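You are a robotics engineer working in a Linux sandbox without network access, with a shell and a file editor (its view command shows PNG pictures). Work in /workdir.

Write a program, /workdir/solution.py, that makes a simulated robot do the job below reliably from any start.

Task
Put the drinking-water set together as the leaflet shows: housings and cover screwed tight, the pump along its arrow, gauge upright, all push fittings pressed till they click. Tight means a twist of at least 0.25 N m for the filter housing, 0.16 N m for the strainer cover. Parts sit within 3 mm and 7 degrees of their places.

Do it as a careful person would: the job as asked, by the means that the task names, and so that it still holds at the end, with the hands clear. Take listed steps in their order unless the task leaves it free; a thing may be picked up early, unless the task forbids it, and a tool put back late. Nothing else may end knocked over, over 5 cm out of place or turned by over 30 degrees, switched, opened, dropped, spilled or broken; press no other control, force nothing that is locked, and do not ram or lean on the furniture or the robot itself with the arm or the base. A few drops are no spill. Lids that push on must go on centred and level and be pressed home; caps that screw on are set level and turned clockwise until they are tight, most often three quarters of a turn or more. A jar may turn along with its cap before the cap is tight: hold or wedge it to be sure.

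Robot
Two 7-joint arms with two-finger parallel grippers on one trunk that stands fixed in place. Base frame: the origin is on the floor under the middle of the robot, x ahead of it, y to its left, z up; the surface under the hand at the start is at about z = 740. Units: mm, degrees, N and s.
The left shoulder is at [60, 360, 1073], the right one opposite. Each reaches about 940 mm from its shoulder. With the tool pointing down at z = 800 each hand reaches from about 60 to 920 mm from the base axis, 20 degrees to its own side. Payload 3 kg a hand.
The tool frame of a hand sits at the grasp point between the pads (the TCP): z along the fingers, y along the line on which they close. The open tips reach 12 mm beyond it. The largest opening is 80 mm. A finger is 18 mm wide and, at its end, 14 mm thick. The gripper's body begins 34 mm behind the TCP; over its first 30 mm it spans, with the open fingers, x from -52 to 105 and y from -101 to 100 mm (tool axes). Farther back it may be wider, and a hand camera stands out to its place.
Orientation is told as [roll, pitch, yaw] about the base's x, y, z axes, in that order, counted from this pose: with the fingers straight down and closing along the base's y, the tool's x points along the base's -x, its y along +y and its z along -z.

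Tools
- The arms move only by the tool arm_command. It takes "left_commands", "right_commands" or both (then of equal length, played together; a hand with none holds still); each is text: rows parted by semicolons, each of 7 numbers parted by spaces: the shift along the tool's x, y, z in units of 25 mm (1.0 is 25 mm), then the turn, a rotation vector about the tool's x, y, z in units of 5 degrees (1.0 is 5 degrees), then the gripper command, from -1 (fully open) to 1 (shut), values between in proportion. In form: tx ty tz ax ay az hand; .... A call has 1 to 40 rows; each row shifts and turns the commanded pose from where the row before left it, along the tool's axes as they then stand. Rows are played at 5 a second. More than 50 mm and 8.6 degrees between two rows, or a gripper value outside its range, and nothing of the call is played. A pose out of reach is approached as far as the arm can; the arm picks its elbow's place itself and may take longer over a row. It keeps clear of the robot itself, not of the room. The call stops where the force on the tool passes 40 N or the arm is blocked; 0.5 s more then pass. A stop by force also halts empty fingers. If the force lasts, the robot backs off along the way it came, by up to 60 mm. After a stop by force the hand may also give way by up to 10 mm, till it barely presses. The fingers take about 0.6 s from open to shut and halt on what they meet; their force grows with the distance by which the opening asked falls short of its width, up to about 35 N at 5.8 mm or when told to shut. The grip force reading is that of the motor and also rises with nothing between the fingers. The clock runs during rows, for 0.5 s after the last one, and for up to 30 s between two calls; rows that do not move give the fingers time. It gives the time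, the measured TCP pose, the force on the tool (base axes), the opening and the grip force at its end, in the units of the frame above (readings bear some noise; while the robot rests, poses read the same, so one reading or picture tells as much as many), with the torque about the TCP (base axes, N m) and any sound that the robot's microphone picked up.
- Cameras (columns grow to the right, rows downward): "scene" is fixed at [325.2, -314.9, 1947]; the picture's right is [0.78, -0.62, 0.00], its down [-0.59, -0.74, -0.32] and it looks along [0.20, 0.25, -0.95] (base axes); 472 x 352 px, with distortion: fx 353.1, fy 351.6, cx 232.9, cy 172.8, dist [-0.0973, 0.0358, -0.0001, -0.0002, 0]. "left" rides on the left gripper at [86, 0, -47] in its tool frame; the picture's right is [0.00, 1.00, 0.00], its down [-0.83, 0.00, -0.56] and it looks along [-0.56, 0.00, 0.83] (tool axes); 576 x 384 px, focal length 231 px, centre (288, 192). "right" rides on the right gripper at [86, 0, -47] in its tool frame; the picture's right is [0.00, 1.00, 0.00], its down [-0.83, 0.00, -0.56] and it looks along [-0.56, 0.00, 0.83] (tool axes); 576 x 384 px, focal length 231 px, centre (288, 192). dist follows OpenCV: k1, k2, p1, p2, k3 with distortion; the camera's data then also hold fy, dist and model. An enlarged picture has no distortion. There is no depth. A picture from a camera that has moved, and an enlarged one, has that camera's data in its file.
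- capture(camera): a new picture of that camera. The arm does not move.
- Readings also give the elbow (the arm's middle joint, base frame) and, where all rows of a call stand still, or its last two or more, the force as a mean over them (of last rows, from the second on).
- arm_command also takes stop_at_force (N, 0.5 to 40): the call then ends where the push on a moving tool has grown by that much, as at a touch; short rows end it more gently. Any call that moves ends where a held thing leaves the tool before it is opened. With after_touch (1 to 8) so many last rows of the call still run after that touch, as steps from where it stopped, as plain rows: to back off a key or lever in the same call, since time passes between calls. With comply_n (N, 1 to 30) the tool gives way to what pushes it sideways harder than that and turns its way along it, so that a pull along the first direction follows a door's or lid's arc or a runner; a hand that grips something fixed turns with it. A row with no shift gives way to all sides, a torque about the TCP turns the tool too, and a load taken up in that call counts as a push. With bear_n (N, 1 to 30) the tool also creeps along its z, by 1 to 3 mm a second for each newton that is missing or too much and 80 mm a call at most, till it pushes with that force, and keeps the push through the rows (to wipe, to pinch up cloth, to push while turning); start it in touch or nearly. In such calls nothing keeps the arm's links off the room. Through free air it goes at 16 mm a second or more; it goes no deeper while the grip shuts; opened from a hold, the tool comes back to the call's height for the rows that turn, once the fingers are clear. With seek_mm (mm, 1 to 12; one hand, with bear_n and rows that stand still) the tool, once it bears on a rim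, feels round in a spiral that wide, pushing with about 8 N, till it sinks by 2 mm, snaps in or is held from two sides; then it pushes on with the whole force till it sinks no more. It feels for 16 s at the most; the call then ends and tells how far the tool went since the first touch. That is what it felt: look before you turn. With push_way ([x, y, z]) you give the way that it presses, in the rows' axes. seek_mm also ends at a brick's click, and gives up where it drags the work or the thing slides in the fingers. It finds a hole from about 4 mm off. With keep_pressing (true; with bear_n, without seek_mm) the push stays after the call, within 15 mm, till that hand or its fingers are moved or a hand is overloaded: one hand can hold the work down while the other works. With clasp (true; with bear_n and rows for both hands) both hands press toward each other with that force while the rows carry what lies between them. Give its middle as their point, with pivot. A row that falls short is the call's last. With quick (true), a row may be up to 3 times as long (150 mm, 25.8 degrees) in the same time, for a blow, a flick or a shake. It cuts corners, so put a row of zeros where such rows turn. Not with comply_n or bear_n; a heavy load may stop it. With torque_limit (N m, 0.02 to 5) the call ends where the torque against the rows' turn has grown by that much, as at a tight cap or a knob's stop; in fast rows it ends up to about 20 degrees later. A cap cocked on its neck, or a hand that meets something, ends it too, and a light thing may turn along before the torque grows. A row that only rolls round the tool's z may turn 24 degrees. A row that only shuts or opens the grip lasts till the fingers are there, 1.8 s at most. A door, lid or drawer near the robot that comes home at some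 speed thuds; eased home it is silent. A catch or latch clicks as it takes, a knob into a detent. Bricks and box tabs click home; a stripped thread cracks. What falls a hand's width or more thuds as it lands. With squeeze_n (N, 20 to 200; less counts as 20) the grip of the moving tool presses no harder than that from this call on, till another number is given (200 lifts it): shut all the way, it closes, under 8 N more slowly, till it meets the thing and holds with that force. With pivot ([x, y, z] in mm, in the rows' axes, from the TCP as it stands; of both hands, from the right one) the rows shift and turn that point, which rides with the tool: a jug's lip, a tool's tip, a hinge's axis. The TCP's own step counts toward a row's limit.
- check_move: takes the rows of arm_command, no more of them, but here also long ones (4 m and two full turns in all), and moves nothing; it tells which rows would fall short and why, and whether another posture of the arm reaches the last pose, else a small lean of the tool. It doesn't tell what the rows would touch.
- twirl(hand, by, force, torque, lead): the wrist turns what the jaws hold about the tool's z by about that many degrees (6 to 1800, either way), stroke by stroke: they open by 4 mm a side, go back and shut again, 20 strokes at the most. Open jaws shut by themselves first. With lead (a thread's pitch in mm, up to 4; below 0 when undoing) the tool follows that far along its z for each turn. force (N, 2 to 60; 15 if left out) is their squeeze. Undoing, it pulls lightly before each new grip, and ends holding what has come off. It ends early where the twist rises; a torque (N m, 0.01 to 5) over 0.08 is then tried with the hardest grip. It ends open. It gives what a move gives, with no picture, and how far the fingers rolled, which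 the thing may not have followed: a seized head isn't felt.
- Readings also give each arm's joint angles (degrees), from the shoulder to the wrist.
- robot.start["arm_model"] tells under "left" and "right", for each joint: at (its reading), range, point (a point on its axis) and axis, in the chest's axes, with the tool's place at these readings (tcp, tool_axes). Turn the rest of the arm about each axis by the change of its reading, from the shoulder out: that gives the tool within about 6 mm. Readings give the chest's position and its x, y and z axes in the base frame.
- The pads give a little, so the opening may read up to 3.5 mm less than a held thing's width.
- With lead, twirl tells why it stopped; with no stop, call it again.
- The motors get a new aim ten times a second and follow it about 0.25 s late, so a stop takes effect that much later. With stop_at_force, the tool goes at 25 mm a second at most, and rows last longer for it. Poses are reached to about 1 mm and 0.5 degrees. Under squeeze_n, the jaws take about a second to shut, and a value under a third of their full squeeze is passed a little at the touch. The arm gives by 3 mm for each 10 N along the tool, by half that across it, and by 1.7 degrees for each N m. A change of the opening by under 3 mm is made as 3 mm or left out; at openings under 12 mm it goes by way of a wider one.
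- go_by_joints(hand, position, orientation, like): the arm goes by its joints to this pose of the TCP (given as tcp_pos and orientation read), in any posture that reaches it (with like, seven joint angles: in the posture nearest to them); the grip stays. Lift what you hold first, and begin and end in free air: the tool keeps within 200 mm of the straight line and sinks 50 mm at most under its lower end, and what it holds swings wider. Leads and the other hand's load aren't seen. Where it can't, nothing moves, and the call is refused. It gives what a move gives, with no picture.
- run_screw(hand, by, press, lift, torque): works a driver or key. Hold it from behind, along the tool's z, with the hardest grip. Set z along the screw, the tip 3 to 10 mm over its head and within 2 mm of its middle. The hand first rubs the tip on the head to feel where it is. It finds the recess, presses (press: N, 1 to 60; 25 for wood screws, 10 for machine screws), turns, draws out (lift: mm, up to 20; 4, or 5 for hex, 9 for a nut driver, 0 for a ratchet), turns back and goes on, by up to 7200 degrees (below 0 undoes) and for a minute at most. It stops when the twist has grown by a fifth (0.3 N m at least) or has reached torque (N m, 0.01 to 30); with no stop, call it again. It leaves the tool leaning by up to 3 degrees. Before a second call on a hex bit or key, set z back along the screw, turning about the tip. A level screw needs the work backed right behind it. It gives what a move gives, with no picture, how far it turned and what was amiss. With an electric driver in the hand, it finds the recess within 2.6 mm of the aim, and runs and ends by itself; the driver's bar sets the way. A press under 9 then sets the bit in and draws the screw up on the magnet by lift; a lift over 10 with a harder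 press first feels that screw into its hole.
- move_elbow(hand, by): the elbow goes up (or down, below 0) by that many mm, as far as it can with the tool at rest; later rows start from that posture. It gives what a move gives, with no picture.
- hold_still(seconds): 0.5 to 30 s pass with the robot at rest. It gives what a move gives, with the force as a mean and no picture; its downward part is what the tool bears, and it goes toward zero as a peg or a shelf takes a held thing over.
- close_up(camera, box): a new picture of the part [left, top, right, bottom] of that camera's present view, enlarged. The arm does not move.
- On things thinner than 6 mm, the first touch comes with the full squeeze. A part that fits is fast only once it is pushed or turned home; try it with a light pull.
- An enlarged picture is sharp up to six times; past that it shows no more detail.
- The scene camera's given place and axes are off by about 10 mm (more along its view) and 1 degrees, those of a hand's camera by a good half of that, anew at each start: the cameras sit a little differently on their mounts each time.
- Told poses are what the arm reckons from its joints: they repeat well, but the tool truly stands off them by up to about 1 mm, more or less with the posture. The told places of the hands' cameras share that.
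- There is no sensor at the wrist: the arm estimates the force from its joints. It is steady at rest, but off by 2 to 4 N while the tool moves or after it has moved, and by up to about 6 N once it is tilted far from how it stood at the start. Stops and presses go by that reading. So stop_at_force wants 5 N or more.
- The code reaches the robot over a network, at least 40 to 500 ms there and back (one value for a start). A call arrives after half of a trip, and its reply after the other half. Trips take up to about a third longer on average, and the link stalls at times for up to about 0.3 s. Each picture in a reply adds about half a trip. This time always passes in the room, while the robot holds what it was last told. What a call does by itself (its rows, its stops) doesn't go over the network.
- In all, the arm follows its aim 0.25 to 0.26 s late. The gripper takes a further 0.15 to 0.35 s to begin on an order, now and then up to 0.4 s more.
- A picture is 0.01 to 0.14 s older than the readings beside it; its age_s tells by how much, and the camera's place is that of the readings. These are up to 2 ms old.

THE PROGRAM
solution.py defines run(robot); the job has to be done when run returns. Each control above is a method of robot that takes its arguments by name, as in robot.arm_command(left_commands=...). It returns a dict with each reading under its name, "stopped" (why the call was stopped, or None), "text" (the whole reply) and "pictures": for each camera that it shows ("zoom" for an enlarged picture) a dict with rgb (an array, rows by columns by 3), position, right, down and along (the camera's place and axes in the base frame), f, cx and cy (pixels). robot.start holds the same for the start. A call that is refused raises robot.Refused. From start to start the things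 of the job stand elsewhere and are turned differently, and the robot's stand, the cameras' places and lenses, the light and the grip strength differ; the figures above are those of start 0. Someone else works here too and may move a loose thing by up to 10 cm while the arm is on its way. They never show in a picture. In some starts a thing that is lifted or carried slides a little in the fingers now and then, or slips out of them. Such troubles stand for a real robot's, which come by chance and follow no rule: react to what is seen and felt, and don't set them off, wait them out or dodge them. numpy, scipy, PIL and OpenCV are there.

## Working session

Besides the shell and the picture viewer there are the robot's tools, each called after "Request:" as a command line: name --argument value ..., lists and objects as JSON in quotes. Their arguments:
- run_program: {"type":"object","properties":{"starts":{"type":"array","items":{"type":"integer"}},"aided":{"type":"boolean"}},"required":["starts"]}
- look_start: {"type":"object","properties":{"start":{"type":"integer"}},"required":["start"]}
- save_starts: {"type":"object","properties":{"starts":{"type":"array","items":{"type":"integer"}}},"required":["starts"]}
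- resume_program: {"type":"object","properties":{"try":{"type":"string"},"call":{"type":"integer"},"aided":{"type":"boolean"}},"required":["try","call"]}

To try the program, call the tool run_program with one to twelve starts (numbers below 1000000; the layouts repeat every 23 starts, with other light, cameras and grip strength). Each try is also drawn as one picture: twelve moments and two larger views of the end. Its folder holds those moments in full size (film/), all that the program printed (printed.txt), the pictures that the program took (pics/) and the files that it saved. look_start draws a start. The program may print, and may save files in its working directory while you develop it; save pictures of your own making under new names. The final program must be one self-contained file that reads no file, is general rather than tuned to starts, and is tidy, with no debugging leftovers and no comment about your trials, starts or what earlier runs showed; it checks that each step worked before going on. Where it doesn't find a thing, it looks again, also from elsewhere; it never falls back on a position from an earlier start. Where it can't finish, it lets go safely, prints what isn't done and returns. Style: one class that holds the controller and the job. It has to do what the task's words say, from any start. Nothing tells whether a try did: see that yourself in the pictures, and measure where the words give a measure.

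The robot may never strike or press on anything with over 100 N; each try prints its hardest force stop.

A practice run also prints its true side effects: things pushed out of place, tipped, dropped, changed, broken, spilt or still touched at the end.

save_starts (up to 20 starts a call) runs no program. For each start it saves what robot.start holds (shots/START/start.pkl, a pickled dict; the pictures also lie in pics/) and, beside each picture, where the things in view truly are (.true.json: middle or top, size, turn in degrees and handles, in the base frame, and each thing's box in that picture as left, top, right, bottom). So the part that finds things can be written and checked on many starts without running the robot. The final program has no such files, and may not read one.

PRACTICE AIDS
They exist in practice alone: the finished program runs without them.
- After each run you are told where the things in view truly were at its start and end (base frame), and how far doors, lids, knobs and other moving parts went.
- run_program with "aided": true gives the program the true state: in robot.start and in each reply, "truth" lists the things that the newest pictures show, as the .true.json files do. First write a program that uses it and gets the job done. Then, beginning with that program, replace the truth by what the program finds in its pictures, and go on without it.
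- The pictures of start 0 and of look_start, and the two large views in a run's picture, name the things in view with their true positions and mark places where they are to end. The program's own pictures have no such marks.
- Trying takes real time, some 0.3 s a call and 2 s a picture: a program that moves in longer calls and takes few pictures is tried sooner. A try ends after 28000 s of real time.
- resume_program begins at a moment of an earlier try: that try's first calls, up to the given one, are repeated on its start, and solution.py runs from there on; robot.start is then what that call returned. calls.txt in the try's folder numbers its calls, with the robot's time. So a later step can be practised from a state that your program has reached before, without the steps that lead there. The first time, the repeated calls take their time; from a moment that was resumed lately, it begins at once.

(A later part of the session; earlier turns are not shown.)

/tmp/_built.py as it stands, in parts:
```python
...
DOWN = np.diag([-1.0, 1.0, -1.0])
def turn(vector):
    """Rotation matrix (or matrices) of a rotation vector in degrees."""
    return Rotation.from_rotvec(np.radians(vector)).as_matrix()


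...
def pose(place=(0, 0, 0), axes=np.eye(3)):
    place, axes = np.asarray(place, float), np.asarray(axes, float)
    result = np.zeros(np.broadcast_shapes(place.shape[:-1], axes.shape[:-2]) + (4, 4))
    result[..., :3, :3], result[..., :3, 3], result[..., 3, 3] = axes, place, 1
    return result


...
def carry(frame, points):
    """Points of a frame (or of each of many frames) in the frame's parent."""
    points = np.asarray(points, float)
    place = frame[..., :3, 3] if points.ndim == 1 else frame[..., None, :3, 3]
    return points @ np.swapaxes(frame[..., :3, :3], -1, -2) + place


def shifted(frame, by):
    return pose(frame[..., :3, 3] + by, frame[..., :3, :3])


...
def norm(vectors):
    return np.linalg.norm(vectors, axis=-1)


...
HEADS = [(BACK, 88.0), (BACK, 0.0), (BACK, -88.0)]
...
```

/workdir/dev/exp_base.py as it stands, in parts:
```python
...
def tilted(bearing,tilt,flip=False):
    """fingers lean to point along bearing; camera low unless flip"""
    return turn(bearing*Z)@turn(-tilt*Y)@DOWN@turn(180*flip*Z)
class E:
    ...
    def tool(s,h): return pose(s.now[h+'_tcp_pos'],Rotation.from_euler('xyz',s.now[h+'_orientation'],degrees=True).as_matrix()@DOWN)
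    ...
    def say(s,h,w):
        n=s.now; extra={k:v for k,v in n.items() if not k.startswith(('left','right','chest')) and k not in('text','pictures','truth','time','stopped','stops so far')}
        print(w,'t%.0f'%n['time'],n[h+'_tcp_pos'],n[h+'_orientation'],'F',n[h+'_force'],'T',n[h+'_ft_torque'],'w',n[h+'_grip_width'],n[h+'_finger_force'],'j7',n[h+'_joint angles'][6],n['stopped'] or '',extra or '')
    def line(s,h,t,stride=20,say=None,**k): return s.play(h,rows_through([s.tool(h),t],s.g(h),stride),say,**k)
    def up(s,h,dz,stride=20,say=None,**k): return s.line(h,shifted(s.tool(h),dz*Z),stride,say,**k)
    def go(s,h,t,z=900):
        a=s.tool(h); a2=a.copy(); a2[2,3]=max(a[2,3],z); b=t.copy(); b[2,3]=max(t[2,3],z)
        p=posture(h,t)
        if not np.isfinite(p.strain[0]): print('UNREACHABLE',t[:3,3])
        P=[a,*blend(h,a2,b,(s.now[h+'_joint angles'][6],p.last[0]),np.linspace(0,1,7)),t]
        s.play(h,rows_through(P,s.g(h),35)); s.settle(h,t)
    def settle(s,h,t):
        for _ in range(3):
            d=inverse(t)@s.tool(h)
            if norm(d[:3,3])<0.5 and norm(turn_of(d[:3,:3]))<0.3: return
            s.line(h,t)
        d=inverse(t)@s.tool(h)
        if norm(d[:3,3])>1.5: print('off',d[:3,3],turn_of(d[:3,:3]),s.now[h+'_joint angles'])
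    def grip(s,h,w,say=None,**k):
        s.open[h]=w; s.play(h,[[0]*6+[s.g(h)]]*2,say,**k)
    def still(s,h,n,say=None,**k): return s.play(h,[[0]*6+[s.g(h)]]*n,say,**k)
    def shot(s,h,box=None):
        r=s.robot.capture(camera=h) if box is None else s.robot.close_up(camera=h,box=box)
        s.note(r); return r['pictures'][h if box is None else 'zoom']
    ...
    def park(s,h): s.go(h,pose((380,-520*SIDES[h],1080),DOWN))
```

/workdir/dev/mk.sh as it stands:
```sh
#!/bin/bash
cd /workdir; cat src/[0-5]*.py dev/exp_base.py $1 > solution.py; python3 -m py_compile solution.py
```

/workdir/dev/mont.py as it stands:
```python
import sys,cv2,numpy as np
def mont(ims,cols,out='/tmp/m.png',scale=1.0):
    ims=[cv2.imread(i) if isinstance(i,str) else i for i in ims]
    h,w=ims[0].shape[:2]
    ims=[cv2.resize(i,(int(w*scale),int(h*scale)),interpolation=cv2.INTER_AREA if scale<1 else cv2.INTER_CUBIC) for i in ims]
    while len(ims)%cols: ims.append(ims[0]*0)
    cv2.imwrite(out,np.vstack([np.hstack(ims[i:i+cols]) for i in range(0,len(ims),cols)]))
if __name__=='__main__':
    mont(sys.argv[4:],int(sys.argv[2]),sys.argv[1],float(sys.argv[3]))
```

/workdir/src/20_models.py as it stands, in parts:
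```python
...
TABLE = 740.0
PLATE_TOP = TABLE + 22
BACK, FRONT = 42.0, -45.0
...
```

Request:
run_program --starts '[0]' --aided true

```text
start 0: the program ran to its end; ended at 109 s after 88 calls; force stops 0; side effects: none; picture: runs/012_start0/film.png
truly, at the start (base frame, mm): seal ring middle [522.0, 329.0, 750.0], turned -96.0 degrees; white cartridge middle [604.0, 225.0, 775.0], turned -85.0 degrees; seal ring middle [612.0, 319.0, 750.0], turned -96.0 degrees; black cartridge middle [384.0, 249.0, 775.0], turned -12.0 degrees; seal ring middle [701.0, 309.0, 750.0], turned -96.0 degrees; orange cartridge middle [819.0, 322.0, 775.0], turned -74.0 degrees; strainer mesh middle [583.0, 463.0, 757.0], turned 6.0 degrees; filter housing middle [918.0, -346.0, 768.0], turned 166.0 degrees; filter housing middle [815.0, -208.0, 768.0], turned -89.0 degrees; filter housing middle [466.0, 149.0, 768.0], turned 35.0 degrees; strainer cover middle [528.0, -16.0, 760.0], turned -29.0 degrees; water pump middle [715.0, -421.0, 765.0], turned -146.0 degrees; link pipe middle [449.0, -337.0, 748.0], turned -78.0 degrees; blue hose tail middle [456.0, -80.0, 749.0], turned 45.0 degrees; link pipe middle [890.0, -476.0, 748.0], turned 110.0 degrees; green hose tail middle [817.0, -488.0, 749.0], turned 60.0 degrees
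truly, at the end (base frame, mm): seal ring middle [522.0, 329.0, 750.0], turned -97.0 degrees; white cartridge middle [481.0, 449.0, 775.0], turned -85.0 degrees; seal ring middle [611.0, 318.0, 750.0], turned -96.0 degrees; black cartridge middle [384.0, 249.0, 775.0], turned -12.0 degrees; seal ring middle [701.0, 308.0, 750.0], turned -98.0 degrees; orange cartridge middle [819.0, 322.0, 775.0], turned -74.0 degrees; strainer mesh middle [583.0, 463.0, 757.0], turned 6.0 degrees; filter housing middle [918.0, -346.0, 768.0], turned 166.0 degrees; filter housing middle [815.0, -208.0, 768.0], turned -89.0 degrees; filter housing middle [466.0, 149.0, 768.0], turned 35.0 degrees; strainer cover middle [528.0, -16.0, 760.0], turned -29.0 degrees; water pump middle [715.0, -421.0, 765.0], turned -146.0 degrees; link pipe middle [449.0, -337.0, 748.0], turned -78.0 degrees; blue hose tail middle [456.0, -80.0, 749.0], turned 45.0 degrees; link pipe middle [890.0, -476.0, 748.0], turned 110.0 degrees; green hose tail middle [817.0, -488.0, 749.0], turned 60.0 degrees
.0 tilt 0 [58.0, 57.0, 5.0] [748.0, 753.0]
gripped t65 [612.1, 319.1, 754.0] [-0.1, -0.3, -6.1] F [-0.3, 2.6, -2.3] T [-0.28, -0.15, 0.11] w 51.9 0.6 j7 3.2  
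lifted t68 [611.8, 318.9, 794.6] [-0.1, -0.5, -6.0] F [0.2, 1.7, 0.3] T [-0.26, -0.14, 0.19] w 53.5 0.1 j7 2.6  
    seal ring [522.0, 329.0, 750.0] yaw -97.0 tilt 0 [58.0, 57.0, 5.0] [748.0, 753.0]
    seal ring [611.0, 318.0, 750.0] yaw -96.0 tilt 0 [58.0, 57.0, 5.0] [748.0, 753.0]
    seal ring [701.0, 309.0, 750.0] yaw -96.0 tilt 0 [58.0, 57.0, 5.0] [748.0, 753.0]
hover t74 [715.1, -50.3, 807.7] [-0.3, 0.0, 0.4] F [0.9, 0.2, -1.3] T [0.06, -0.17, 0.3] w 53.5 0.0 j7 35.7  
down t77 [714.2, -49.7, 777.2] [0.4, 0.0, -0.2] F [-0.6, 2.3, 1.6] T [-0.13, -0.28, 0.36] w 53.5 0.0 j7 35.4  
    seal ring [522.0, 329.0, 750.0] yaw -97.0 tilt 0 [58.0, 57.0, 5.0] [748.0, 753.0]
    seal ring [611.0, 318.0, 750.0] yaw -96.0 tilt 0 [58.0, 57.0, 5.0] [748.0, 753.0]
    seal ring [701.0, 309.0, 750.0] yaw -96.0 tilt 0 [58.0, 57.0, 5.0] [748.0, 753.0]
    seal ring [522.0, 329.0, 750.0] yaw -97.0 tilt 0 [58.0, 57.0, 5.0] [748.0, 753.0]
    seal ring [611.0, 318.0, 750.0] yaw -96.0 tilt 0 [58.0, 57.0, 5.0] [748.0, 753.0]
    seal ring [701.0, 309.0, 750.0] yaw -96.0 tilt 0 [58.0, 57.0, 5.0] [748.0, 753.0]
gripped t94 [701.3, 308.7, 755.8] [0.0, -19.9, -6.1] F [1.3, 2.2, -1.2] T [0.0, -0.02, 0.22] w 50.2 2.3 j7 6.3  
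lifted t95 [700.4, 308.4, 795.7] [0.0, -19.8, -6.1] F [-1.2, 0.6, -2.1] T [0.15, -0.14, -0.07] w 49.8 0.7 j7 5.9  
    seal ring [522.0, 329.0, 750.0] yaw -97.0 tilt 0 [58.0, 57.0, 5.0] [748.0, 753.0]
    seal ring [611.0, 318.0, 750.0] yaw -96.0 tilt 0 [58.0, 57.0, 5.0] [748.0, 753.0]
    seal ring [700.0, 308.0, 784.0] yaw -96.0 tilt 0 [58.0, 57.0, 5.0] [781.0, 786.0]
hover t103 [712.2, -138.3, 810.0] [0.2, -19.9, -35.2] F [-1.8, 1.5, -2.2] T [0.04, -0.22, 0.06] w 49.6 0.1 j7 10.2  
down t106 [712.0, -137.6, 779.6] [-0.3, -19.9, -35.0] F [0.3, 2.1, -1.9] T [0.04, 0.02, 0.09] w 49.6 0.1 j7 9.9  
    seal ring [522.0, 329.0, 750.0] yaw -97.0 tilt 0 [58.0, 57.0, 5.0] [748.0, 753.0]
    seal ring [611.0, 318.0, 750.0] yaw -96.0 tilt 0 [58.0, 57.0, 5.0] [748.0, 753.0]
    seal ring [701.0, 308.0, 750.0] yaw -98.0 tilt 0 [58.0, 57.0, 5.0] [748.0, 753.0]
    seal ring [522.0, 329.0, 750.0] yaw -97.0 tilt 0 [58.0, 57.0, 5.0] [748.0, 753.0]
    seal ring [611.0, 318.0, 750.0] yaw -96.0 tilt 0 [58.0, 57.0, 5.0] [748.0, 753.0]
    seal ring [701.0, 308.0, 750.0] yaw -98.0 tilt 0 [58.0, 57.0, 5.0] [748.0, 753.0]
```

```bash
cd /workdir/runs/012_start0 && cut -c1-200 printed.txt; cd pics; python3 /workdir/dev/mont.py /tmp/m.png 4 0.7 *zoom.png
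```

```text
gripped t33 [522.8, 328.8, 754.4] [0.0, 0.1, -6.3] F [0.2, 2.0, -2.5] T [-0.25, -0.07, 0.3] w 58.0 0.8 j7 3.1  
gripped t34 [522.8, 328.8, 754.4] [0.0, 0.1, -6.3] F [0.2, 2.0, -2.4] T [-0.26, -0.06, 0.31] w 53.2 1.6 j7 3.1  
gripped t36 [522.6, 328.6, 754.5] [0.0, 0.1, -6.3] F [0.2, 1.9, -2.6] T [-0.23, -0.05, 0.31] w 50.7 1.1 j7 3.1  
lifted t38 [522.2, 328.9, 794.0] [0.0, 0.1, -6.3] F [-0.8, 2.7, -0.9] T [-0.26, -0.17, 0.08] w 50.5 0.0 j7 1.9  
    seal ring [522.0, 329.0, 771.0] yaw -97.0 tilt 2 [58.0, 57.0, 5.0] [768.0, 775.0]
    seal ring [612.0, 319.0, 750.0] yaw -96.0 tilt 0 [58.0, 57.0, 5.0] [748.0, 753.0]
    seal ring [701.0, 309.0, 750.0] yaw -96.0 tilt 0 [58.0, 57.0, 5.0] [748.0, 753.0]
hover t46 [712.3, 37.4, 807.9] [-0.1, -0.1, 0.2] F [2.6, -0.2, -2.0] T [0.23, -0.01, 0.08] w 50.2 0.0 j7 30.8  
down t48 [712.4, 38.4, 776.9] [0.0, -0.1, 0.2] F [-0.8, 2.5, 0.6] T [-0.09, -0.34, 0.31] w 50.2 0.0 j7 30.8  
    seal ring [522.0, 329.0, 750.0] yaw -97.0 tilt 0 [58.0, 57.0, 5.0] [748.0, 753.0]
    seal ring [612.0, 319.0, 750.0] yaw -96.0 tilt 0 [58.0, 57.0, 5.0] [748.0, 753.0]
    seal ring [701.0, 309.0, 750.0] yaw -96.0 tilt 0 [58.0, 57.0, 5.0] [748.0, 753.0]
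    seal ring [522.0, 329.0, 750.0] yaw -97.0 tilt 0 [58.0, 57.0, 5.0] [748.0, 753.0]
    seal ring [612.0, 319.0, 750.0] yaw -96.0 tilt 0 [58.0, 57.0, 5.0] [748.0, 753.0]
    seal ring [701.0, 309.0, 750.0] yaw -96.0 tilt 0 [58.0, 57.0, 5.0] [748.0, 753.0]
gripped t65 [612.1, 319.1, 754.0] [-0.1, -0.3, -6.1] F [-0.3, 2.6, -2.3] T [-0.28, -0.15, 0.11] w 51.9 0.6 j7 3.2  
lifted t68 [611.8, 318.9, 794.6] [-0.1, -0.5, -6.0] F [0.2, 1.7, 0.3] T [-0.26, -0.14, 0.19] w 53.5 0.1 j7 2.6  
    seal ring [522.0, 329.0, 750.0] yaw -97.0 tilt 0 [58.0, 57.0, 5.0] [748.0, 753.0]
    seal ring [611.0, 318.0, 750.0] yaw -96.0 tilt 0 [58.0, 57.0, 5.0] [748.0, 753.0]
    seal ring [701.0, 309.0, 750.0] yaw -96.0 tilt 0 [58.0, 57.0, 5.0] [748.0, 753.0]
hover t74 [715.1, -50.3, 807.7] [-0.3, 0.0, 0.4] F [0.9, 0.2, -1.3] T [0.06, -0.17, 0.3] w 53.5 0.0 j7 35.7  
down t77 [714.2, -49.7, 777.2] [0.4, 0.0, -0.2] F [-0.6, 2.3, 1.6] T [-0.13, -0.28, 0.36] w 53.5 0.0 j7 35.4  
    seal ring [522.0, 329.0, 750.0] yaw -97.0 tilt 0 [58.0, 57.0, 5.0] [748.0, 753.0]
    seal ring [611.0, 318.0, 750.0] yaw -96.0 tilt 0 [58.0, 57.0, 5.0] [748.0, 753.0]
    seal ring [701.0, 309.0, 750.0] yaw -96.0 tilt 0 [58.0, 57.0, 5.0] [748.0, 753.0]
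    seal ring [522.0, 329.0, 750.0] yaw -97.0 tilt 0 [58.0, 57.0, 5.0] [748.0, 753.0]
    seal ring [611.0, 318.0, 750.0] yaw -96.0 tilt 0 [58.0, 57.0, 5.0] [748.0, 753.0]
    seal ring [701.0, 309.0, 750.0] yaw -96.0 tilt 0 [58.0, 57.0, 5.0] [748.0, 753.0]
gripped t94 [701.3, 308.7, 755.8] [0.0, -19.9, -6.1] F [1.3, 2.2, -1.2] T [0.0, -0.02, 0.22] w 50.2 2.3 j7 6.3  
lifted t95 [700.4, 308.4, 795.7] [0.0, -19.8, -6.1] F [-1.2, 0.6, -2.1] T [0.15, -0.14, -0.07] w 49.8 0.7 j7 5.9  
    seal ring [522.0, 329.0, 750.0] yaw -97.0 tilt 0 [58.0, 57.0, 5.0] [748.0, 753.0]
    seal ring [611.0, 318.0, 750.0] yaw -96.0 tilt 0 [58.0, 57.0, 5.0] [748.0, 753.0]
    seal ring [700.0, 308.0, 784.0] yaw -96.0 tilt 0 [58.0, 57.0, 5.0] [781.0, 786.0]
hover t103 [712.2, -138.3, 810.0] [0.2, -19.9, -35.2] F [-1.8, 1.5, -2.2] T [0.04, -0.22, 0.06] w 49.6 0.1 j7 10.2  
down t106 [712.0, -137.6, 779.6] [-0.3, -19.9, -35.0] F [0.3, 2.1, -1.9] T [0.04, 0.02, 0.09] w 49.6 0.1 j7 9.9  
    seal ring [522.0, 329.0, 750.0] yaw -97.0 tilt 0 [58.0, 57.0, 5.0] [748.0, 753.0]
    seal ring [611.0, 318.0, 750.0] yaw -96.0 tilt 0 [58.0, 57.0, 5.0] [748.0, 753.0]
    seal ring [701.0, 308.0, 750.0] yaw -98.0 tilt 0 [58.0, 57.0, 5.0] [748.0, 753.0]
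    seal ring [522.0, 329.0, 750.0] yaw -97.0 tilt 0 [58.0, 57.0, 5.0] [748.0, 753.0]
    seal ring [611.0, 318.0, 750.0] yaw -96.0 tilt 0 [58.0, 57.0, 5.0] [748.0, 753.0]
    seal ring [701.0, 308.0, 750.0] yaw -98.0 tilt 0 [58.0, 57.0, 5.0] [748.0, 753.0]
```

View /tmp/m.png

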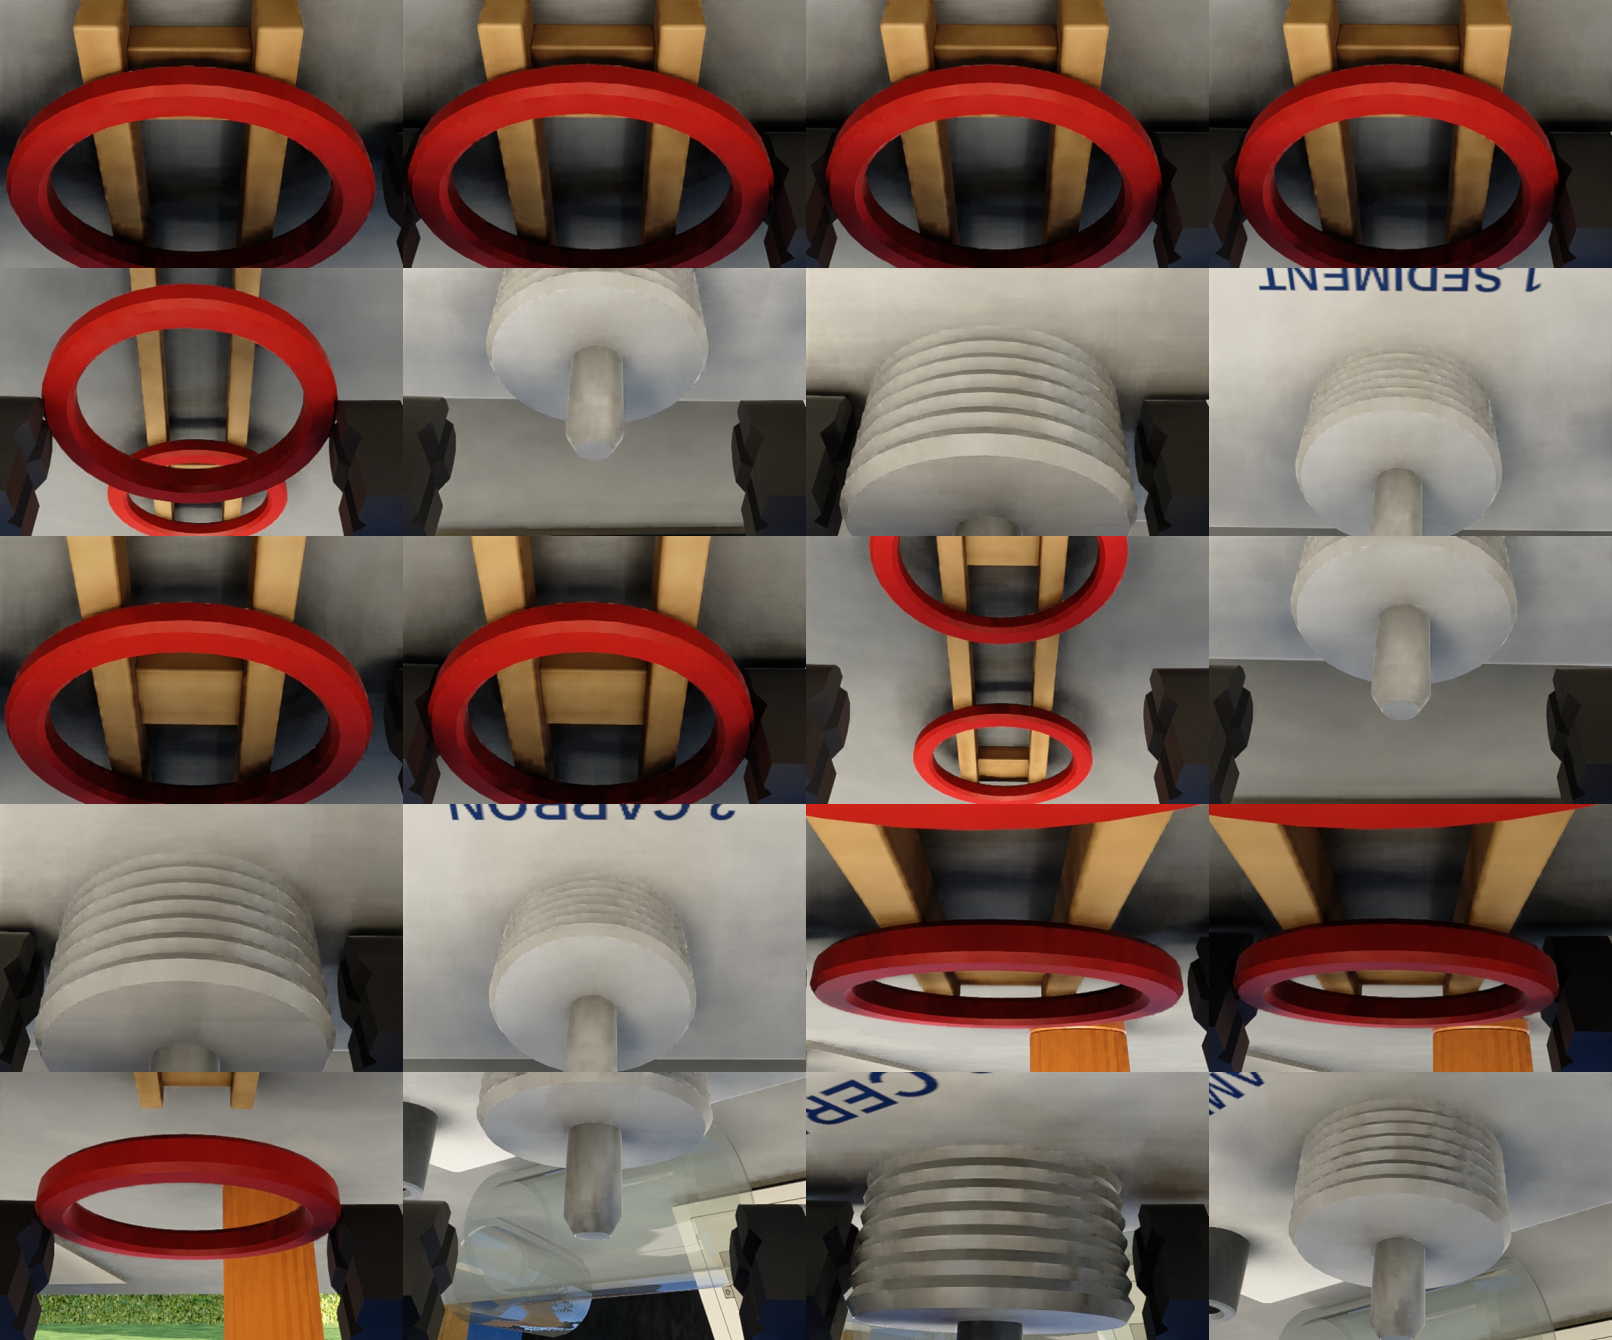

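```bash
cd /workdir && cat > dev/e1.py <<'E'
def run(robot):
    s=E(robot); h='left'; s.park('right')
    PL=pose((670,-50,762))
    t=pose((604,225,795),tilted(0,0))
    s.grip(h,55); s.go(h,shifted(t,50*Z)); s.line(h,t); s.grip(h,0); s.up(h,30); s.line(h,pose((480,450,825),DOWN)); s.up(h,-29); s.grip(h,55); s.up(h,60)
    B=[183,205,393,345]
    def tell(ring):
        for t in s.seen:
            if 'ring' in t['name'] and norm(np.array(t['centre'][:2])-s.tool(h)[:2,3])<45: print('    ring',t['centre'],t['tilt'],t['size'],np.array(t['centre'])-s.tool(h)[:3,3])
    for ring,head,off,w,wall in (((522,329),0,0,42,0),((612,319),1,0,25,0),((701,309),1,0,0,1)):
        t=pose((*ring,754),tilted(-6,0))
        if wall: t=pose((*ring,758.5),tilted(84,0))@pose((0,26,0))
        s.grip(h,70 if not wall else 20); s.go(h,shifted(t,30*Z)); s.line(h,t,5,stop_at_force=8); s.shot(h,B)
        s.grip(h,w,'gripped'); s.shot(h,B)
        s.up(h,15,say='lifted'); s.shot(h,B); tell(ring); s.still(h,25); s.shot(h,B); tell(ring)
        g=pose(carry(PL,(*HEADS[head],0))+(off,0,29),tilted(0,0))
        if wall: g=g@pose((0,26,-6))
        s.go(h,shifted(g,25*Z),830); s.shot(h,B); s.say(h,'hover'); tell(ring)
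        s.line(h,shifted(g,1*Z),4,'down',stop_at_force=8); s.shot(h,B); tell(ring)
        s.grip(h,66 if not wall else 12); s.shot(h,B); s.up(h,40); s.shot(h,[198,150,378,270]); tell(ring)
E
dev/mk.sh dev/e1.py
```

```text
(no output)
```

Request:
run_program --starts '[0]' --aided true

```text
start 0: the program ran to its end; ended at 112 s after 82 calls; force stops 0; side effects: wf rest tipped; picture: runs/013_start0/film.png
truly, at the start (base frame, mm): seal ring middle [522.0, 329.0, 750.0], turned -96.0 degrees; white cartridge middle [604.0, 225.0, 775.0], turned -85.0 degrees; seal ring middle [612.0, 319.0, 750.0], turned -96.0 degrees; black cartridge middle [384.0, 249.0, 775.0], turned -12.0 degrees; seal ring middle [701.0, 309.0, 750.0], turned -96.0 degrees; orange cartridge middle [819.0, 322.0, 775.0], turned -74.0 degrees; strainer mesh middle [583.0, 463.0, 757.0], turned 6.0 degrees; filter housing middle [918.0, -346.0, 768.0], turned 166.0 degrees; filter housing middle [815.0, -208.0, 768.0], turned -89.0 degrees; filter housing middle [466.0, 149.0, 768.0], turned 35.0 degrees; strainer cover middle [528.0, -16.0, 760.0], turned -29.0 degrees; water pump middle [715.0, -421.0, 765.0], turned -146.0 degrees; link pipe middle [449.0, -337.0, 748.0], turned -78.0 degrees; blue hose tail middle [456.0, -80.0, 749.0], turned 45.0 degrees; link pipe middle [890.0, -476.0, 748.0], turned 110.0 degrees; green hose tail middle [817.0, -488.0, 749.0], turned 60.0 degrees
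truly, at the end (base frame, mm): seal ring middle [713.0, 38.0, 766.0], turned -88.0 degrees; white cartridge middle [481.0, 450.0, 775.0], turned -85.0 degrees; seal ring middle [789.0, -79.0, 764.0], turned -127.0 degrees; black cartridge middle [384.0, 249.0, 775.0], turned -12.0 degrees; seal ring middle [859.0, -55.0, 761.0], turned -96.0 degrees; orange cartridge middle [819.0, 322.0, 775.0], turned -74.0 degrees; strainer mesh middle [583.0, 463.0, 757.0], turned 6.0 degrees; filter housing middle [918.0, -346.0, 768.0], turned 166.0 degrees; filter housing middle [815.0, -208.0, 768.0], turned -89.0 degrees; filter housing middle [466.0, 149.0, 768.0], turned 35.0 degrees; strainer cover middle [528.0, -16.0, 760.0], turned -29.0 degrees; water pump middle [715.0, -421.0, 765.0], turned -146.0 degrees; link pipe middle [449.0, -337.0, 748.0], turned -78.0 degrees; blue hose tail middle [456.0, -80.0, 749.0], turned 45.0 degrees; link pipe middle [890.0, -476.0, 748.0], turned 110.0 degrees; green hose tail middle [817.0, -488.0, 749.0], turned 60.0 degrees
gripped t32 [522.2, 328.3, 753.8] [-0.2, -0.3, -6.0] F [-1.2, 3.4, -0.2] T [-0.38, -0.31, 0.47] w 42.1 1.4 j7 3.1  
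lifted t33 [522.2, 328.7, 768.7] [-0.2, -0.2, -5.9] F [1.8, 1.4, -1.8] T [-0.23, -0.17, 0.12] w 42.3 1.5 j7 2.7  
    ring [522.0, 328.0, 765.0] 0 [58.0, 57.0, 5.0] [-0.2 -0.7 -3.7]
    ring [522.0, 328.0, 765.0] 0 [58.0, 57.0, 5.0] [-0.3 -0.4 -3.8]
off [-0.9 -0.8 -1.1] [ 0.4 -0.3  0.3] [20.7, 50.1, 7.2, 81.2, -7.0, 48.6, 29.6]
hover t46 [712.9, 37.2, 817.1] [-0.4, -0.3, -0.3] F [-0.2, 0.9, -2.0] T [-0.11, -0.22, 0.19] w 42.3 1.4 j7 29.6  
    ring [712.0, 37.0, 814.0] 0 [58.0, 57.0, 5.0] [-0.9 -0.2 -3.1]
down t48 [711.7, 38.6, 791.3] [-0.1, 0.2, 0.2] F [-0.2, 1.7, 0.3] T [-0.06, -0.38, 0.32] w 56.1 35.4 j7 30.1  
    ring [711.0, 38.0, 788.0] 0 [58.0, 57.0, 5.0] [-0.7 -0.6 -3.3]
    ring [713.0, 38.0, 766.0] 0 [58.0, 57.0, 5.0] [  1.5  -0.3 -65.3]
gripped t64 [611.7, 318.6, 753.9] [-0.5, -0.1, -6.3] F [-0.2, 2.3, 1.3] T [-0.3, -0.1, 0.14] w 29.2 27.1 j7 1.3  
lifted t65 [612.0, 318.7, 769.4] [-0.5, 0.0, -6.3] F [-0.1, 0.5, -2.9] T [0.09, -0.27, 0.02] w 29.4 21.5 j7 1.1  
    ring [612.0, 318.0, 766.0] 0 [58.0, 57.0, 5.0] [ 0.  -0.7 -3.4]
    ring [612.0, 318.0, 766.0] 0 [58.0, 57.0, 5.0] [ 0.1 -0.8 -3.4]
hover t78 [712.6, -49.8, 816.0] [0.2, 0.2, -0.2] F [0.7, 2.5, -0.7] T [-0.3, -0.12, 0.04] w 29.4 21.6 j7 34.5  
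    ring [712.0, -50.0, 813.0] 1 [58.0, 57.0, 5.0] [-0.6 -0.2 -3. ]
down t79 [712.6, -49.8, 816.0] [0.0, -0.1, -0.2] F [1.3, 2.6, -1.4] T [-0.3, -0.1, -0.02] w 29.5 21.2 j7 34.5 stopped in row 3 (left hand): the force on the tool changed by as much as was asked; the commanded pose now lies on the row's line, as far along as the tool got {'stopped in row 3 (left hand)': "the force on the tool changed by as much as was asked; the commanded pose now lies on the row's line, as far along as the tool got"}
    ring [712.0, -50.0, 813.0] 0 [58.0, 57.0, 5.0] [-0.6 -0.2 -3. ]
gripped t92 [673.7, 312.7, 758.7] [-0.1, 0.0, 84.0] F [0.7, 1.4, 1.2] T [-0.12, -0.22, 0.35] w 0.0 27.3 j7 80.1  
lifted t93 [673.7, 312.7, 773.7] [-0.1, 0.1, 84.0] F [-0.1, 1.7, -2.5] T [-0.12, -0.22, 0.19] w 0.0 26.7 j7 80.3  
hover t106 [712.2, -23.6, 822.3] [0.1, -0.2, -0.4] F [0.5, 1.2, -0.3] T [-0.19, 0.0, -0.17] w 0.0 27.3 j7 33.3  
down t108 [712.0, -24.6, 798.0] [0.1, -0.2, 0.1] F [0.2, 0.0, 0.0] T [-0.11, -0.21, 0.4] w 0.0 26.9 j7 33.8
```

```bash
cd /workdir/runs/013_start0 ; cd pics; python3 /workdir/dev/mont.py /tmp/m.png 8 0.4 *zoom.png
```

```text
(no output)
```

View /tmp/m.png

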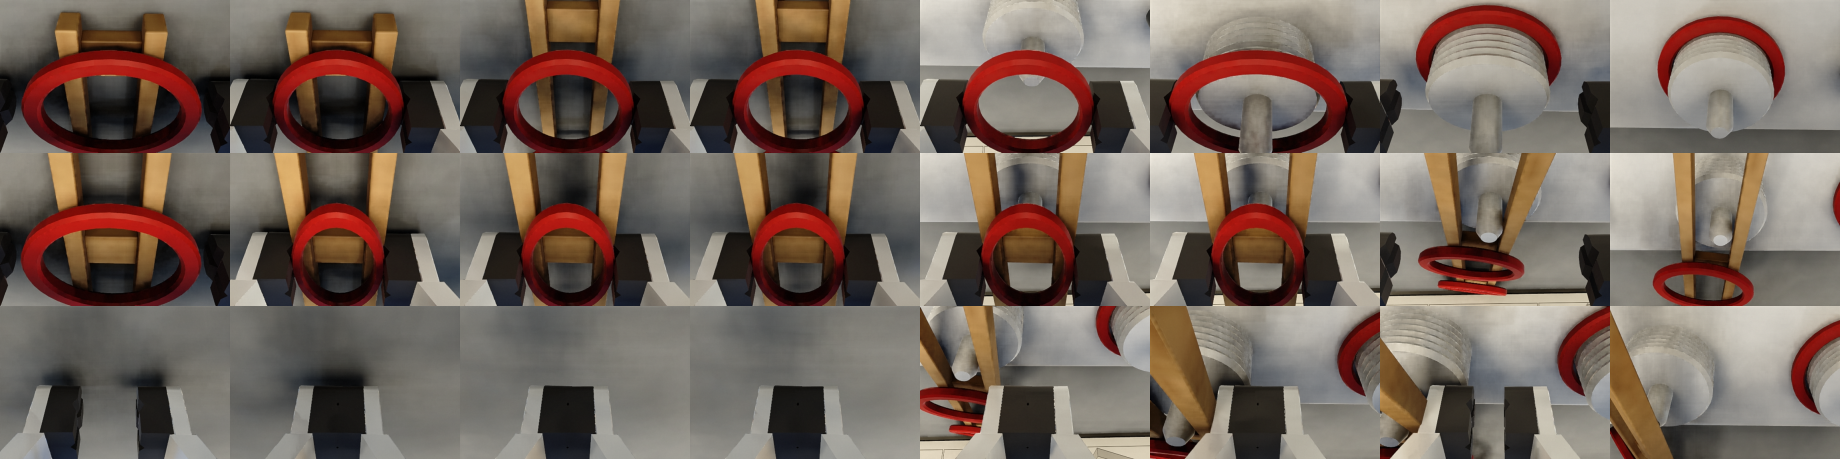

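```bash
cd /workdir
sed -i 's/PLATE_TOP = TABLE + 22/PLATE_TOP = TABLE + 23/' src/20_models.py
cat > dev/e1.py <<'E'
PL=pose((670,-50,763))
def at(xy,z): return carry(PL,(*xy,z))
def run(robot):
    s=E(robot); h='left'; s.park('right')
    t=pose((604,225,795),tilted(0,0))
    s.grip(h,55); s.go(h,shifted(t,50*Z)); s.line(h,t); s.grip(h,0); s.up(h,30); s.line(h,pose((480,450,825),DOWN)); s.up(h,-29); s.grip(h,55); s.up(h,60)
    for ring,head,tilt,b in (((522,329),0,0,0),((612,319),1,0,0),((701,309),2,20,-35)):
        t=pose((*ring,754+tilt*.1),tilted(-6,tilt))
        s.grip(h,70); s.go(h,shifted(t,30*Z),830); s.line(h,t); s.grip(h,42)
        g=pose(at(HEADS[head],22),tilted(b,tilt))
        s.go(h,shifted(g,30*Z),840); s.line(h,g,4,'down',stop_at_force=10)
        s.grip(h,66); s.up(h,40)
    for c,head,tilt,b in (((480,450),0,0,0),((384,249),1,0,0),((819,322),2,20,-35)):
        t=pose((*c,795),tilted(0,tilt))
        s.grip(h,55); s.go(h,shifted(t,50*Z)); s.line(h,t); s.settle(h,t); s.grip(h,0,squeeze_n=20)
        g=pose(at(HEADS[head],21+55),tilted(b,tilt))
        s.go(h,shifted(g,25*Z),940); s.line(h,g,3,'down',stop_at_force=10)
        s.grip(h,50); s.up(h,60)
    s.shot(h); s.tell('ring'); s.tell('cart')
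E
dev/mk.sh dev/e1.py
```

```text
(no output)
```

Request:
run_program --starts '[0]' --aided true

```text
start 0: the program ran to its end; ended at 168 s after 101 calls; force stops 0; side effects: none; picture: runs/014_start0/film.png
truly, at the start (base frame, mm): seal ring middle [522.0, 329.0, 750.0], turned -96.0 degrees; white cartridge middle [604.0, 225.0, 775.0], turned -85.0 degrees; seal ring middle [612.0, 319.0, 750.0], turned -96.0 degrees; black cartridge middle [384.0, 249.0, 775.0], turned -12.0 degrees; seal ring middle [701.0, 309.0, 750.0], turned -96.0 degrees; orange cartridge middle [819.0, 322.0, 775.0], turned -74.0 degrees; strainer mesh middle [583.0, 463.0, 757.0], turned 6.0 degrees; filter housing middle [918.0, -346.0, 768.0], turned 166.0 degrees; filter housing middle [815.0, -208.0, 768.0], turned -89.0 degrees; filter housing middle [466.0, 149.0, 768.0], turned 35.0 degrees; strainer cover middle [528.0, -16.0, 760.0], turned -29.0 degrees; water pump middle [715.0, -421.0, 765.0], turned -146.0 degrees; link pipe middle [449.0, -337.0, 748.0], turned -78.0 degrees; blue hose tail middle [456.0, -80.0, 749.0], turned 45.0 degrees; link pipe middle [890.0, -476.0, 748.0], turned 110.0 degrees; green hose tail middle [817.0, -488.0, 749.0], turned 60.0 degrees
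truly, at the end (base frame, mm): seal ring middle [713.0, 38.0, 766.0], turned -91.0 degrees; white cartridge middle [712.0, 38.0, 819.0], turned -85.0 degrees; seal ring middle [713.0, -50.0, 766.0], turned -91.0 degrees; black cartridge middle [712.0, -50.0, 819.0], turned -13.0 degrees; seal ring middle [713.0, -139.0, 766.0], turned -125.0 degrees; orange cartridge middle [712.0, -138.0, 819.0], turned -110.0 degrees; filter housing middle [918.0, -346.0, 768.0], turned 166.0 degrees; filter housing middle [815.0, -208.0, 768.0], turned -89.0 degrees; filter housing middle [466.0, 149.0, 768.0], turned 35.0 degrees; strainer cover middle [528.0, -16.0, 760.0], turned -29.0 degrees; water pump middle [715.0, -421.0, 765.0], turned -146.0 degrees; link pipe middle [449.0, -337.0, 748.0], turned -78.0 degrees; blue hose tail middle [456.0, -80.0, 749.0], turned 45.0 degrees; link pipe middle [890.0, -476.0, 748.0], turned 110.0 degrees; green hose tail middle [817.0, -488.0, 749.0], turned 60.0 degrees; pressure gauge middle [516.0, -239.0, 760.0], turned 47.0 degrees
down t41 [712.0, 37.7, 785.8] [-0.3, -0.4, -0.2] F [-0.4, 3.2, -0.9] T [-0.31, -0.15, 0.2] w 56.5 35.4 j7 29.6  
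down t61 [711.5, -50.0, 784.9] [-0.1, -0.1, 0.3] F [1.2, 0.9, -0.3] T [-0.16, 0.0, 0.31] w 56.5 34.7 j7 35.7  
down t82 [712.1, -138.2, 784.9] [0.0, -20.0, -35.3] F [1.0, -0.1, -0.8] T [0.23, 0.27, 0.22] w 56.9 34.7 j7 11.0  
down t112 [711.9, 38.0, 839.8] [-0.2, -0.1, 0.1] F [-1.3, 0.8, 0.5] T [-0.12, -0.33, 0.31] w 33.9 17.7 j7 32.0  
down t136 [711.8, -49.9, 839.1] [-0.1, 0.0, 0.0] F [0.5, 1.3, -1.6] T [-0.06, -0.25, 0.21] w 33.1 17.9 j7 38.9  
down t164 [712.2, -137.6, 839.8] [0.2, -20.2, -35.6] F [-0.3, 1.3, -0.5] T [0.12, -0.07, 0.05] w 32.9 17.7 j7 16.6  
    seal ring [713.0, 38.0, 766.0] yaw -91.0 tilt 0 [58.0, 57.0, 5.0] [764.0, 769.0]
    seal ring [713.0, -50.0, 766.0] yaw -91.0 tilt 0 [58.0, 57.0, 5.0] [764.0, 769.0]
    seal ring [713.0, -139.0, 766.0] yaw -125.0 tilt 0 [58.0, 57.0, 5.0] [764.0, 769.0]
    white cartridge [712.0, 38.0, 819.0] yaw -85.0 tilt 0 [34.0, 34.0, 70.0] [784.0, 854.0]
    black cartridge [712.0, -50.0, 819.0] yaw -13.0 tilt 0 [34.0, 34.0, 70.0] [784.0, 854.0]
    orange cartridge [712.0, -138.0, 819.0] yaw -110.0 tilt 0 [34.0, 34.0, 70.0] [784.0, 854.0]
```

```bash
cd /workdir && cat > dev/e2.py <<'E'
PL=pose((670,-50,763))
def at(xy,z): return carry(PL,(*xy,z))
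def run(robot):
    s=E(robot); h='left'
    d=turn(35*Z)@X
    t=pose(np.array((466,149,768))-37.5*d,tilted(35,50,True))
    s.grip(h,75); s.go(h,t@pose((0,0,-60))); s.shot(h); s.line(h,t); s.settle(h,t); s.grip(h,0,'gripped',squeeze_n=200); s.shot(h)
    s.up(h,130,say='lift'); s.shot(h); s.tell('hous')
    g=pose(at(HEADS[0],21+90),tilted(-10,40))
    s.go(h,pose((520,100,980),tilted(-10,40)),900); s.shot(h); s.tell('hous')
    s.go(h,shifted(g,85*Z),980); s.shot(h); s.line(h,shifted(g,8*Z),10,'over',stop_at_force=8); s.shot(h); s.tell('hous')
    for k in range(5):
        if s.up(h,-4,2,'down',stop_at_force=8): break
    s.shot(h); s.tell('hous')
    s.grip(h,64,'open'); s.line(h,s.tool(h)@pose((0,0,-50))); s.shot(h); s.tell('hous')
    g=pose(at(HEADS[0],21+85),DOWN)
    s.grip(h,66); s.go(h,shifted(g,40*Z),930); s.line(h,g); s.shot(h)
    for k in range(8):
        s.now=robot.twirl(hand=h,by=90,force=30,torque=0.35,lead=3); s.say(h,'twirl'); print(s.now['text'][-330:] if k<2 else ''); s.shot(h); s.tell('hous')
E
dev/mk.sh dev/e2.py
```

```text
(no output)
```

Request:
resume_program --try "014_start0" --call 101 --aided true

```text
start 0: the program ran to its end; ended at 243 s after 58 calls; force stops 4, the hardest at 63 N; side effects: wf housing2 is still touched; picture: runs/015_start0/film.png
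truly, at the start (base frame, mm): seal ring middle [522.0, 329.0, 750.0], turned -96.0 degrees; white cartridge middle [604.0, 225.0, 775.0], turned -85.0 degrees; seal ring middle [612.0, 319.0, 750.0], turned -96.0 degrees; black cartridge middle [384.0, 249.0, 775.0], turned -12.0 degrees; seal ring middle [701.0, 309.0, 750.0], turned -96.0 degrees; orange cartridge middle [819.0, 322.0, 775.0], turned -74.0 degrees; strainer mesh middle [583.0, 463.0, 757.0], turned 6.0 degrees; filter housing middle [918.0, -346.0, 768.0], turned 166.0 degrees; filter housing middle [815.0, -208.0, 768.0], turned -89.0 degrees; filter housing middle [466.0, 149.0, 768.0], turned 35.0 degrees; strainer cover middle [528.0, -16.0, 760.0], turned -29.0 degrees; water pump middle [715.0, -421.0, 765.0], turned -146.0 degrees; link pipe middle [449.0, -337.0, 748.0], turned -78.0 degrees; blue hose tail middle [456.0, -80.0, 749.0], turned 45.0 degrees; link pipe middle [890.0, -476.0, 748.0], turned 110.0 degrees; green hose tail middle [817.0, -488.0, 749.0], turned 60.0 degrees
truly, at the end (base frame, mm): seal ring middle [713.0, 38.0, 766.0], turned -91.0 degrees; white cartridge middle [693.0, 39.0, 826.0], turned -35.0 degrees; seal ring middle [713.0, -50.0, 766.0], turned -91.0 degrees; black cartridge middle [712.0, -50.0, 819.0], turned -13.0 degrees; seal ring middle [713.0, -139.0, 766.0], turned -125.0 degrees; orange cartridge middle [712.0, -138.0, 819.0], turned -110.0 degrees; filter housing middle [918.0, -346.0, 768.0], turned 166.0 degrees; filter housing middle [815.0, -208.0, 768.0], turned -89.0 degrees; filter housing middle [686.0, 38.0, 831.0], turned -152.0 degrees; strainer cover middle [528.0, -16.0, 760.0], turned -29.0 degrees; water pump middle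 [715.0, -421.0, 765.0], turned -146.0 degrees; link pipe middle [449.0, -337.0, 748.0], turned -78.0 degrees; blue hose tail middle [456.0, -80.0, 749.0], turned 45.0 degrees; link pipe middle [890.0, -476.0, 748.0], turned 110.0 degrees; green hose tail middle [817.0, -488.0, 749.0], turned 60.0 degrees; pressure gauge middle [516.0, -239.0, 760.0], turned 47.0 degrees
8.0] yaw -89.0 tilt 90 [56.0, 56.0, 105.0] [740.0, 796.0]
    filter housing [686.0, 38.0, 831.0] yaw -152.0 tilt 28 [56.0, 56.0, 105.0] [767.0, 895.0]
twirl t234 [713.0, 38.0, 869.3] [0.0, 0.1, -0.1] F [-1.0, 1.0, -1.2] T [-0.26, -0.24, -0.01] w 0.3 0.0 j7 38.5 the jaws are shut, and hold nothing {'fingers rolled': 0.0, 'strokes': 0}

    filter housing [918.0, -346.0, 768.0] yaw 166.0 tilt 90 [56.0, 56.0, 105.0] [740.0, 796.0]
    filter housing [815.0, -208.0, 768.0] yaw -89.0 tilt 90 [56.0, 56.0, 105.0] [740.0, 796.0]
    filter housing [686.0, 38.0, 831.0] yaw -152.0 tilt 28 [56.0, 56.0, 105.0] [767.0, 895.0]
twirl t236 [713.0, 38.0, 869.3] [0.0, 0.1, -0.1] F [-0.8, 1.0, -1.2] T [-0.25, -0.24, -0.01] w 0.3 0.0 j7 38.5 the jaws are shut, and hold nothing {'fingers rolled': 0.0, 'strokes': 0}

    filter housing [918.0, -346.0, 768.0] yaw 166.0 tilt 90 [56.0, 56.0, 105.0] [740.0, 796.0]
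    filter housing [815.0, -208.0, 768.0] yaw -89.0 tilt 90 [56.0, 56.0, 105.0] [740.0, 796.0]
    filter housing [686.0, 38.0, 831.0] yaw -152.0 tilt 28 [56.0, 56.0, 105.0] [767.0, 895.0]
twirl t238 [713.0, 38.0, 869.3] [0.0, 0.1, -0.1] F [-1.0, 1.0, -1.1] T [-0.27, -0.25, 0.0] w 0.3 0.1 j7 38.5 the jaws are shut, and hold nothing {'fingers rolled': 0.0, 'strokes': 0}

    filter housing [918.0, -346.0, 768.0] yaw 166.0 tilt 90 [56.0, 56.0, 105.0] [740.0, 796.0]
    filter housing [815.0, -208.0, 768.0] yaw -89.0 tilt 90 [56.0, 56.0, 105.0] [740.0, 796.0]
    filter housing [686.0, 38.0, 831.0] yaw -152.0 tilt 28 [56.0, 56.0, 105.0] [767.0, 895.0]
twirl t241 [713.0, 38.0, 869.3] [0.0, 0.1, -0.1] F [-1.0, 1.1, -1.1] T [-0.28, -0.26, -0.01] w 0.3 0.0 j7 38.5 the jaws are shut, and hold nothing {'fingers rolled': 0.0, 'strokes': 0}

    filter housing [918.0, -346.0, 768.0] yaw 166.0 tilt 90 [56.0, 56.0, 105.0] [740.0, 796.0]
    filter housing [815.0, -208.0, 768.0] yaw -89.0 tilt 90 [56.0, 56.0, 105.0] [740.0, 796.0]
    filter housing [686.0, 38.0, 831.0] yaw -152.0 tilt 28 [56.0, 56.0, 105.0] [767.0, 895.0]
twirl t243 [713.0, 38.0, 869.3] [0.0, 0.1, -0.1] F [-1.0, 1.0, -1.2] T [-0.25, -0.25, -0.01] w 0.3 0.3 j7 38.5 the jaws are shut, and hold nothing {'fingers rolled': 0.0, 'strokes': 0}

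    filter housing [918.0, -346.0, 768.0] yaw 166.0 tilt 90 [56.0, 56.0, 105.0] [740.0, 796.0]
    filter housing [815.0, -208.0, 768.0] yaw -89.0 tilt 90 [56.0, 56.0, 105.0] [740.0, 796.0]
    filter housing [686.0, 38.0, 831.0] yaw -152.0 tilt 28 [56.0, 56.0, 105.0] [767.0, 895.0]
```

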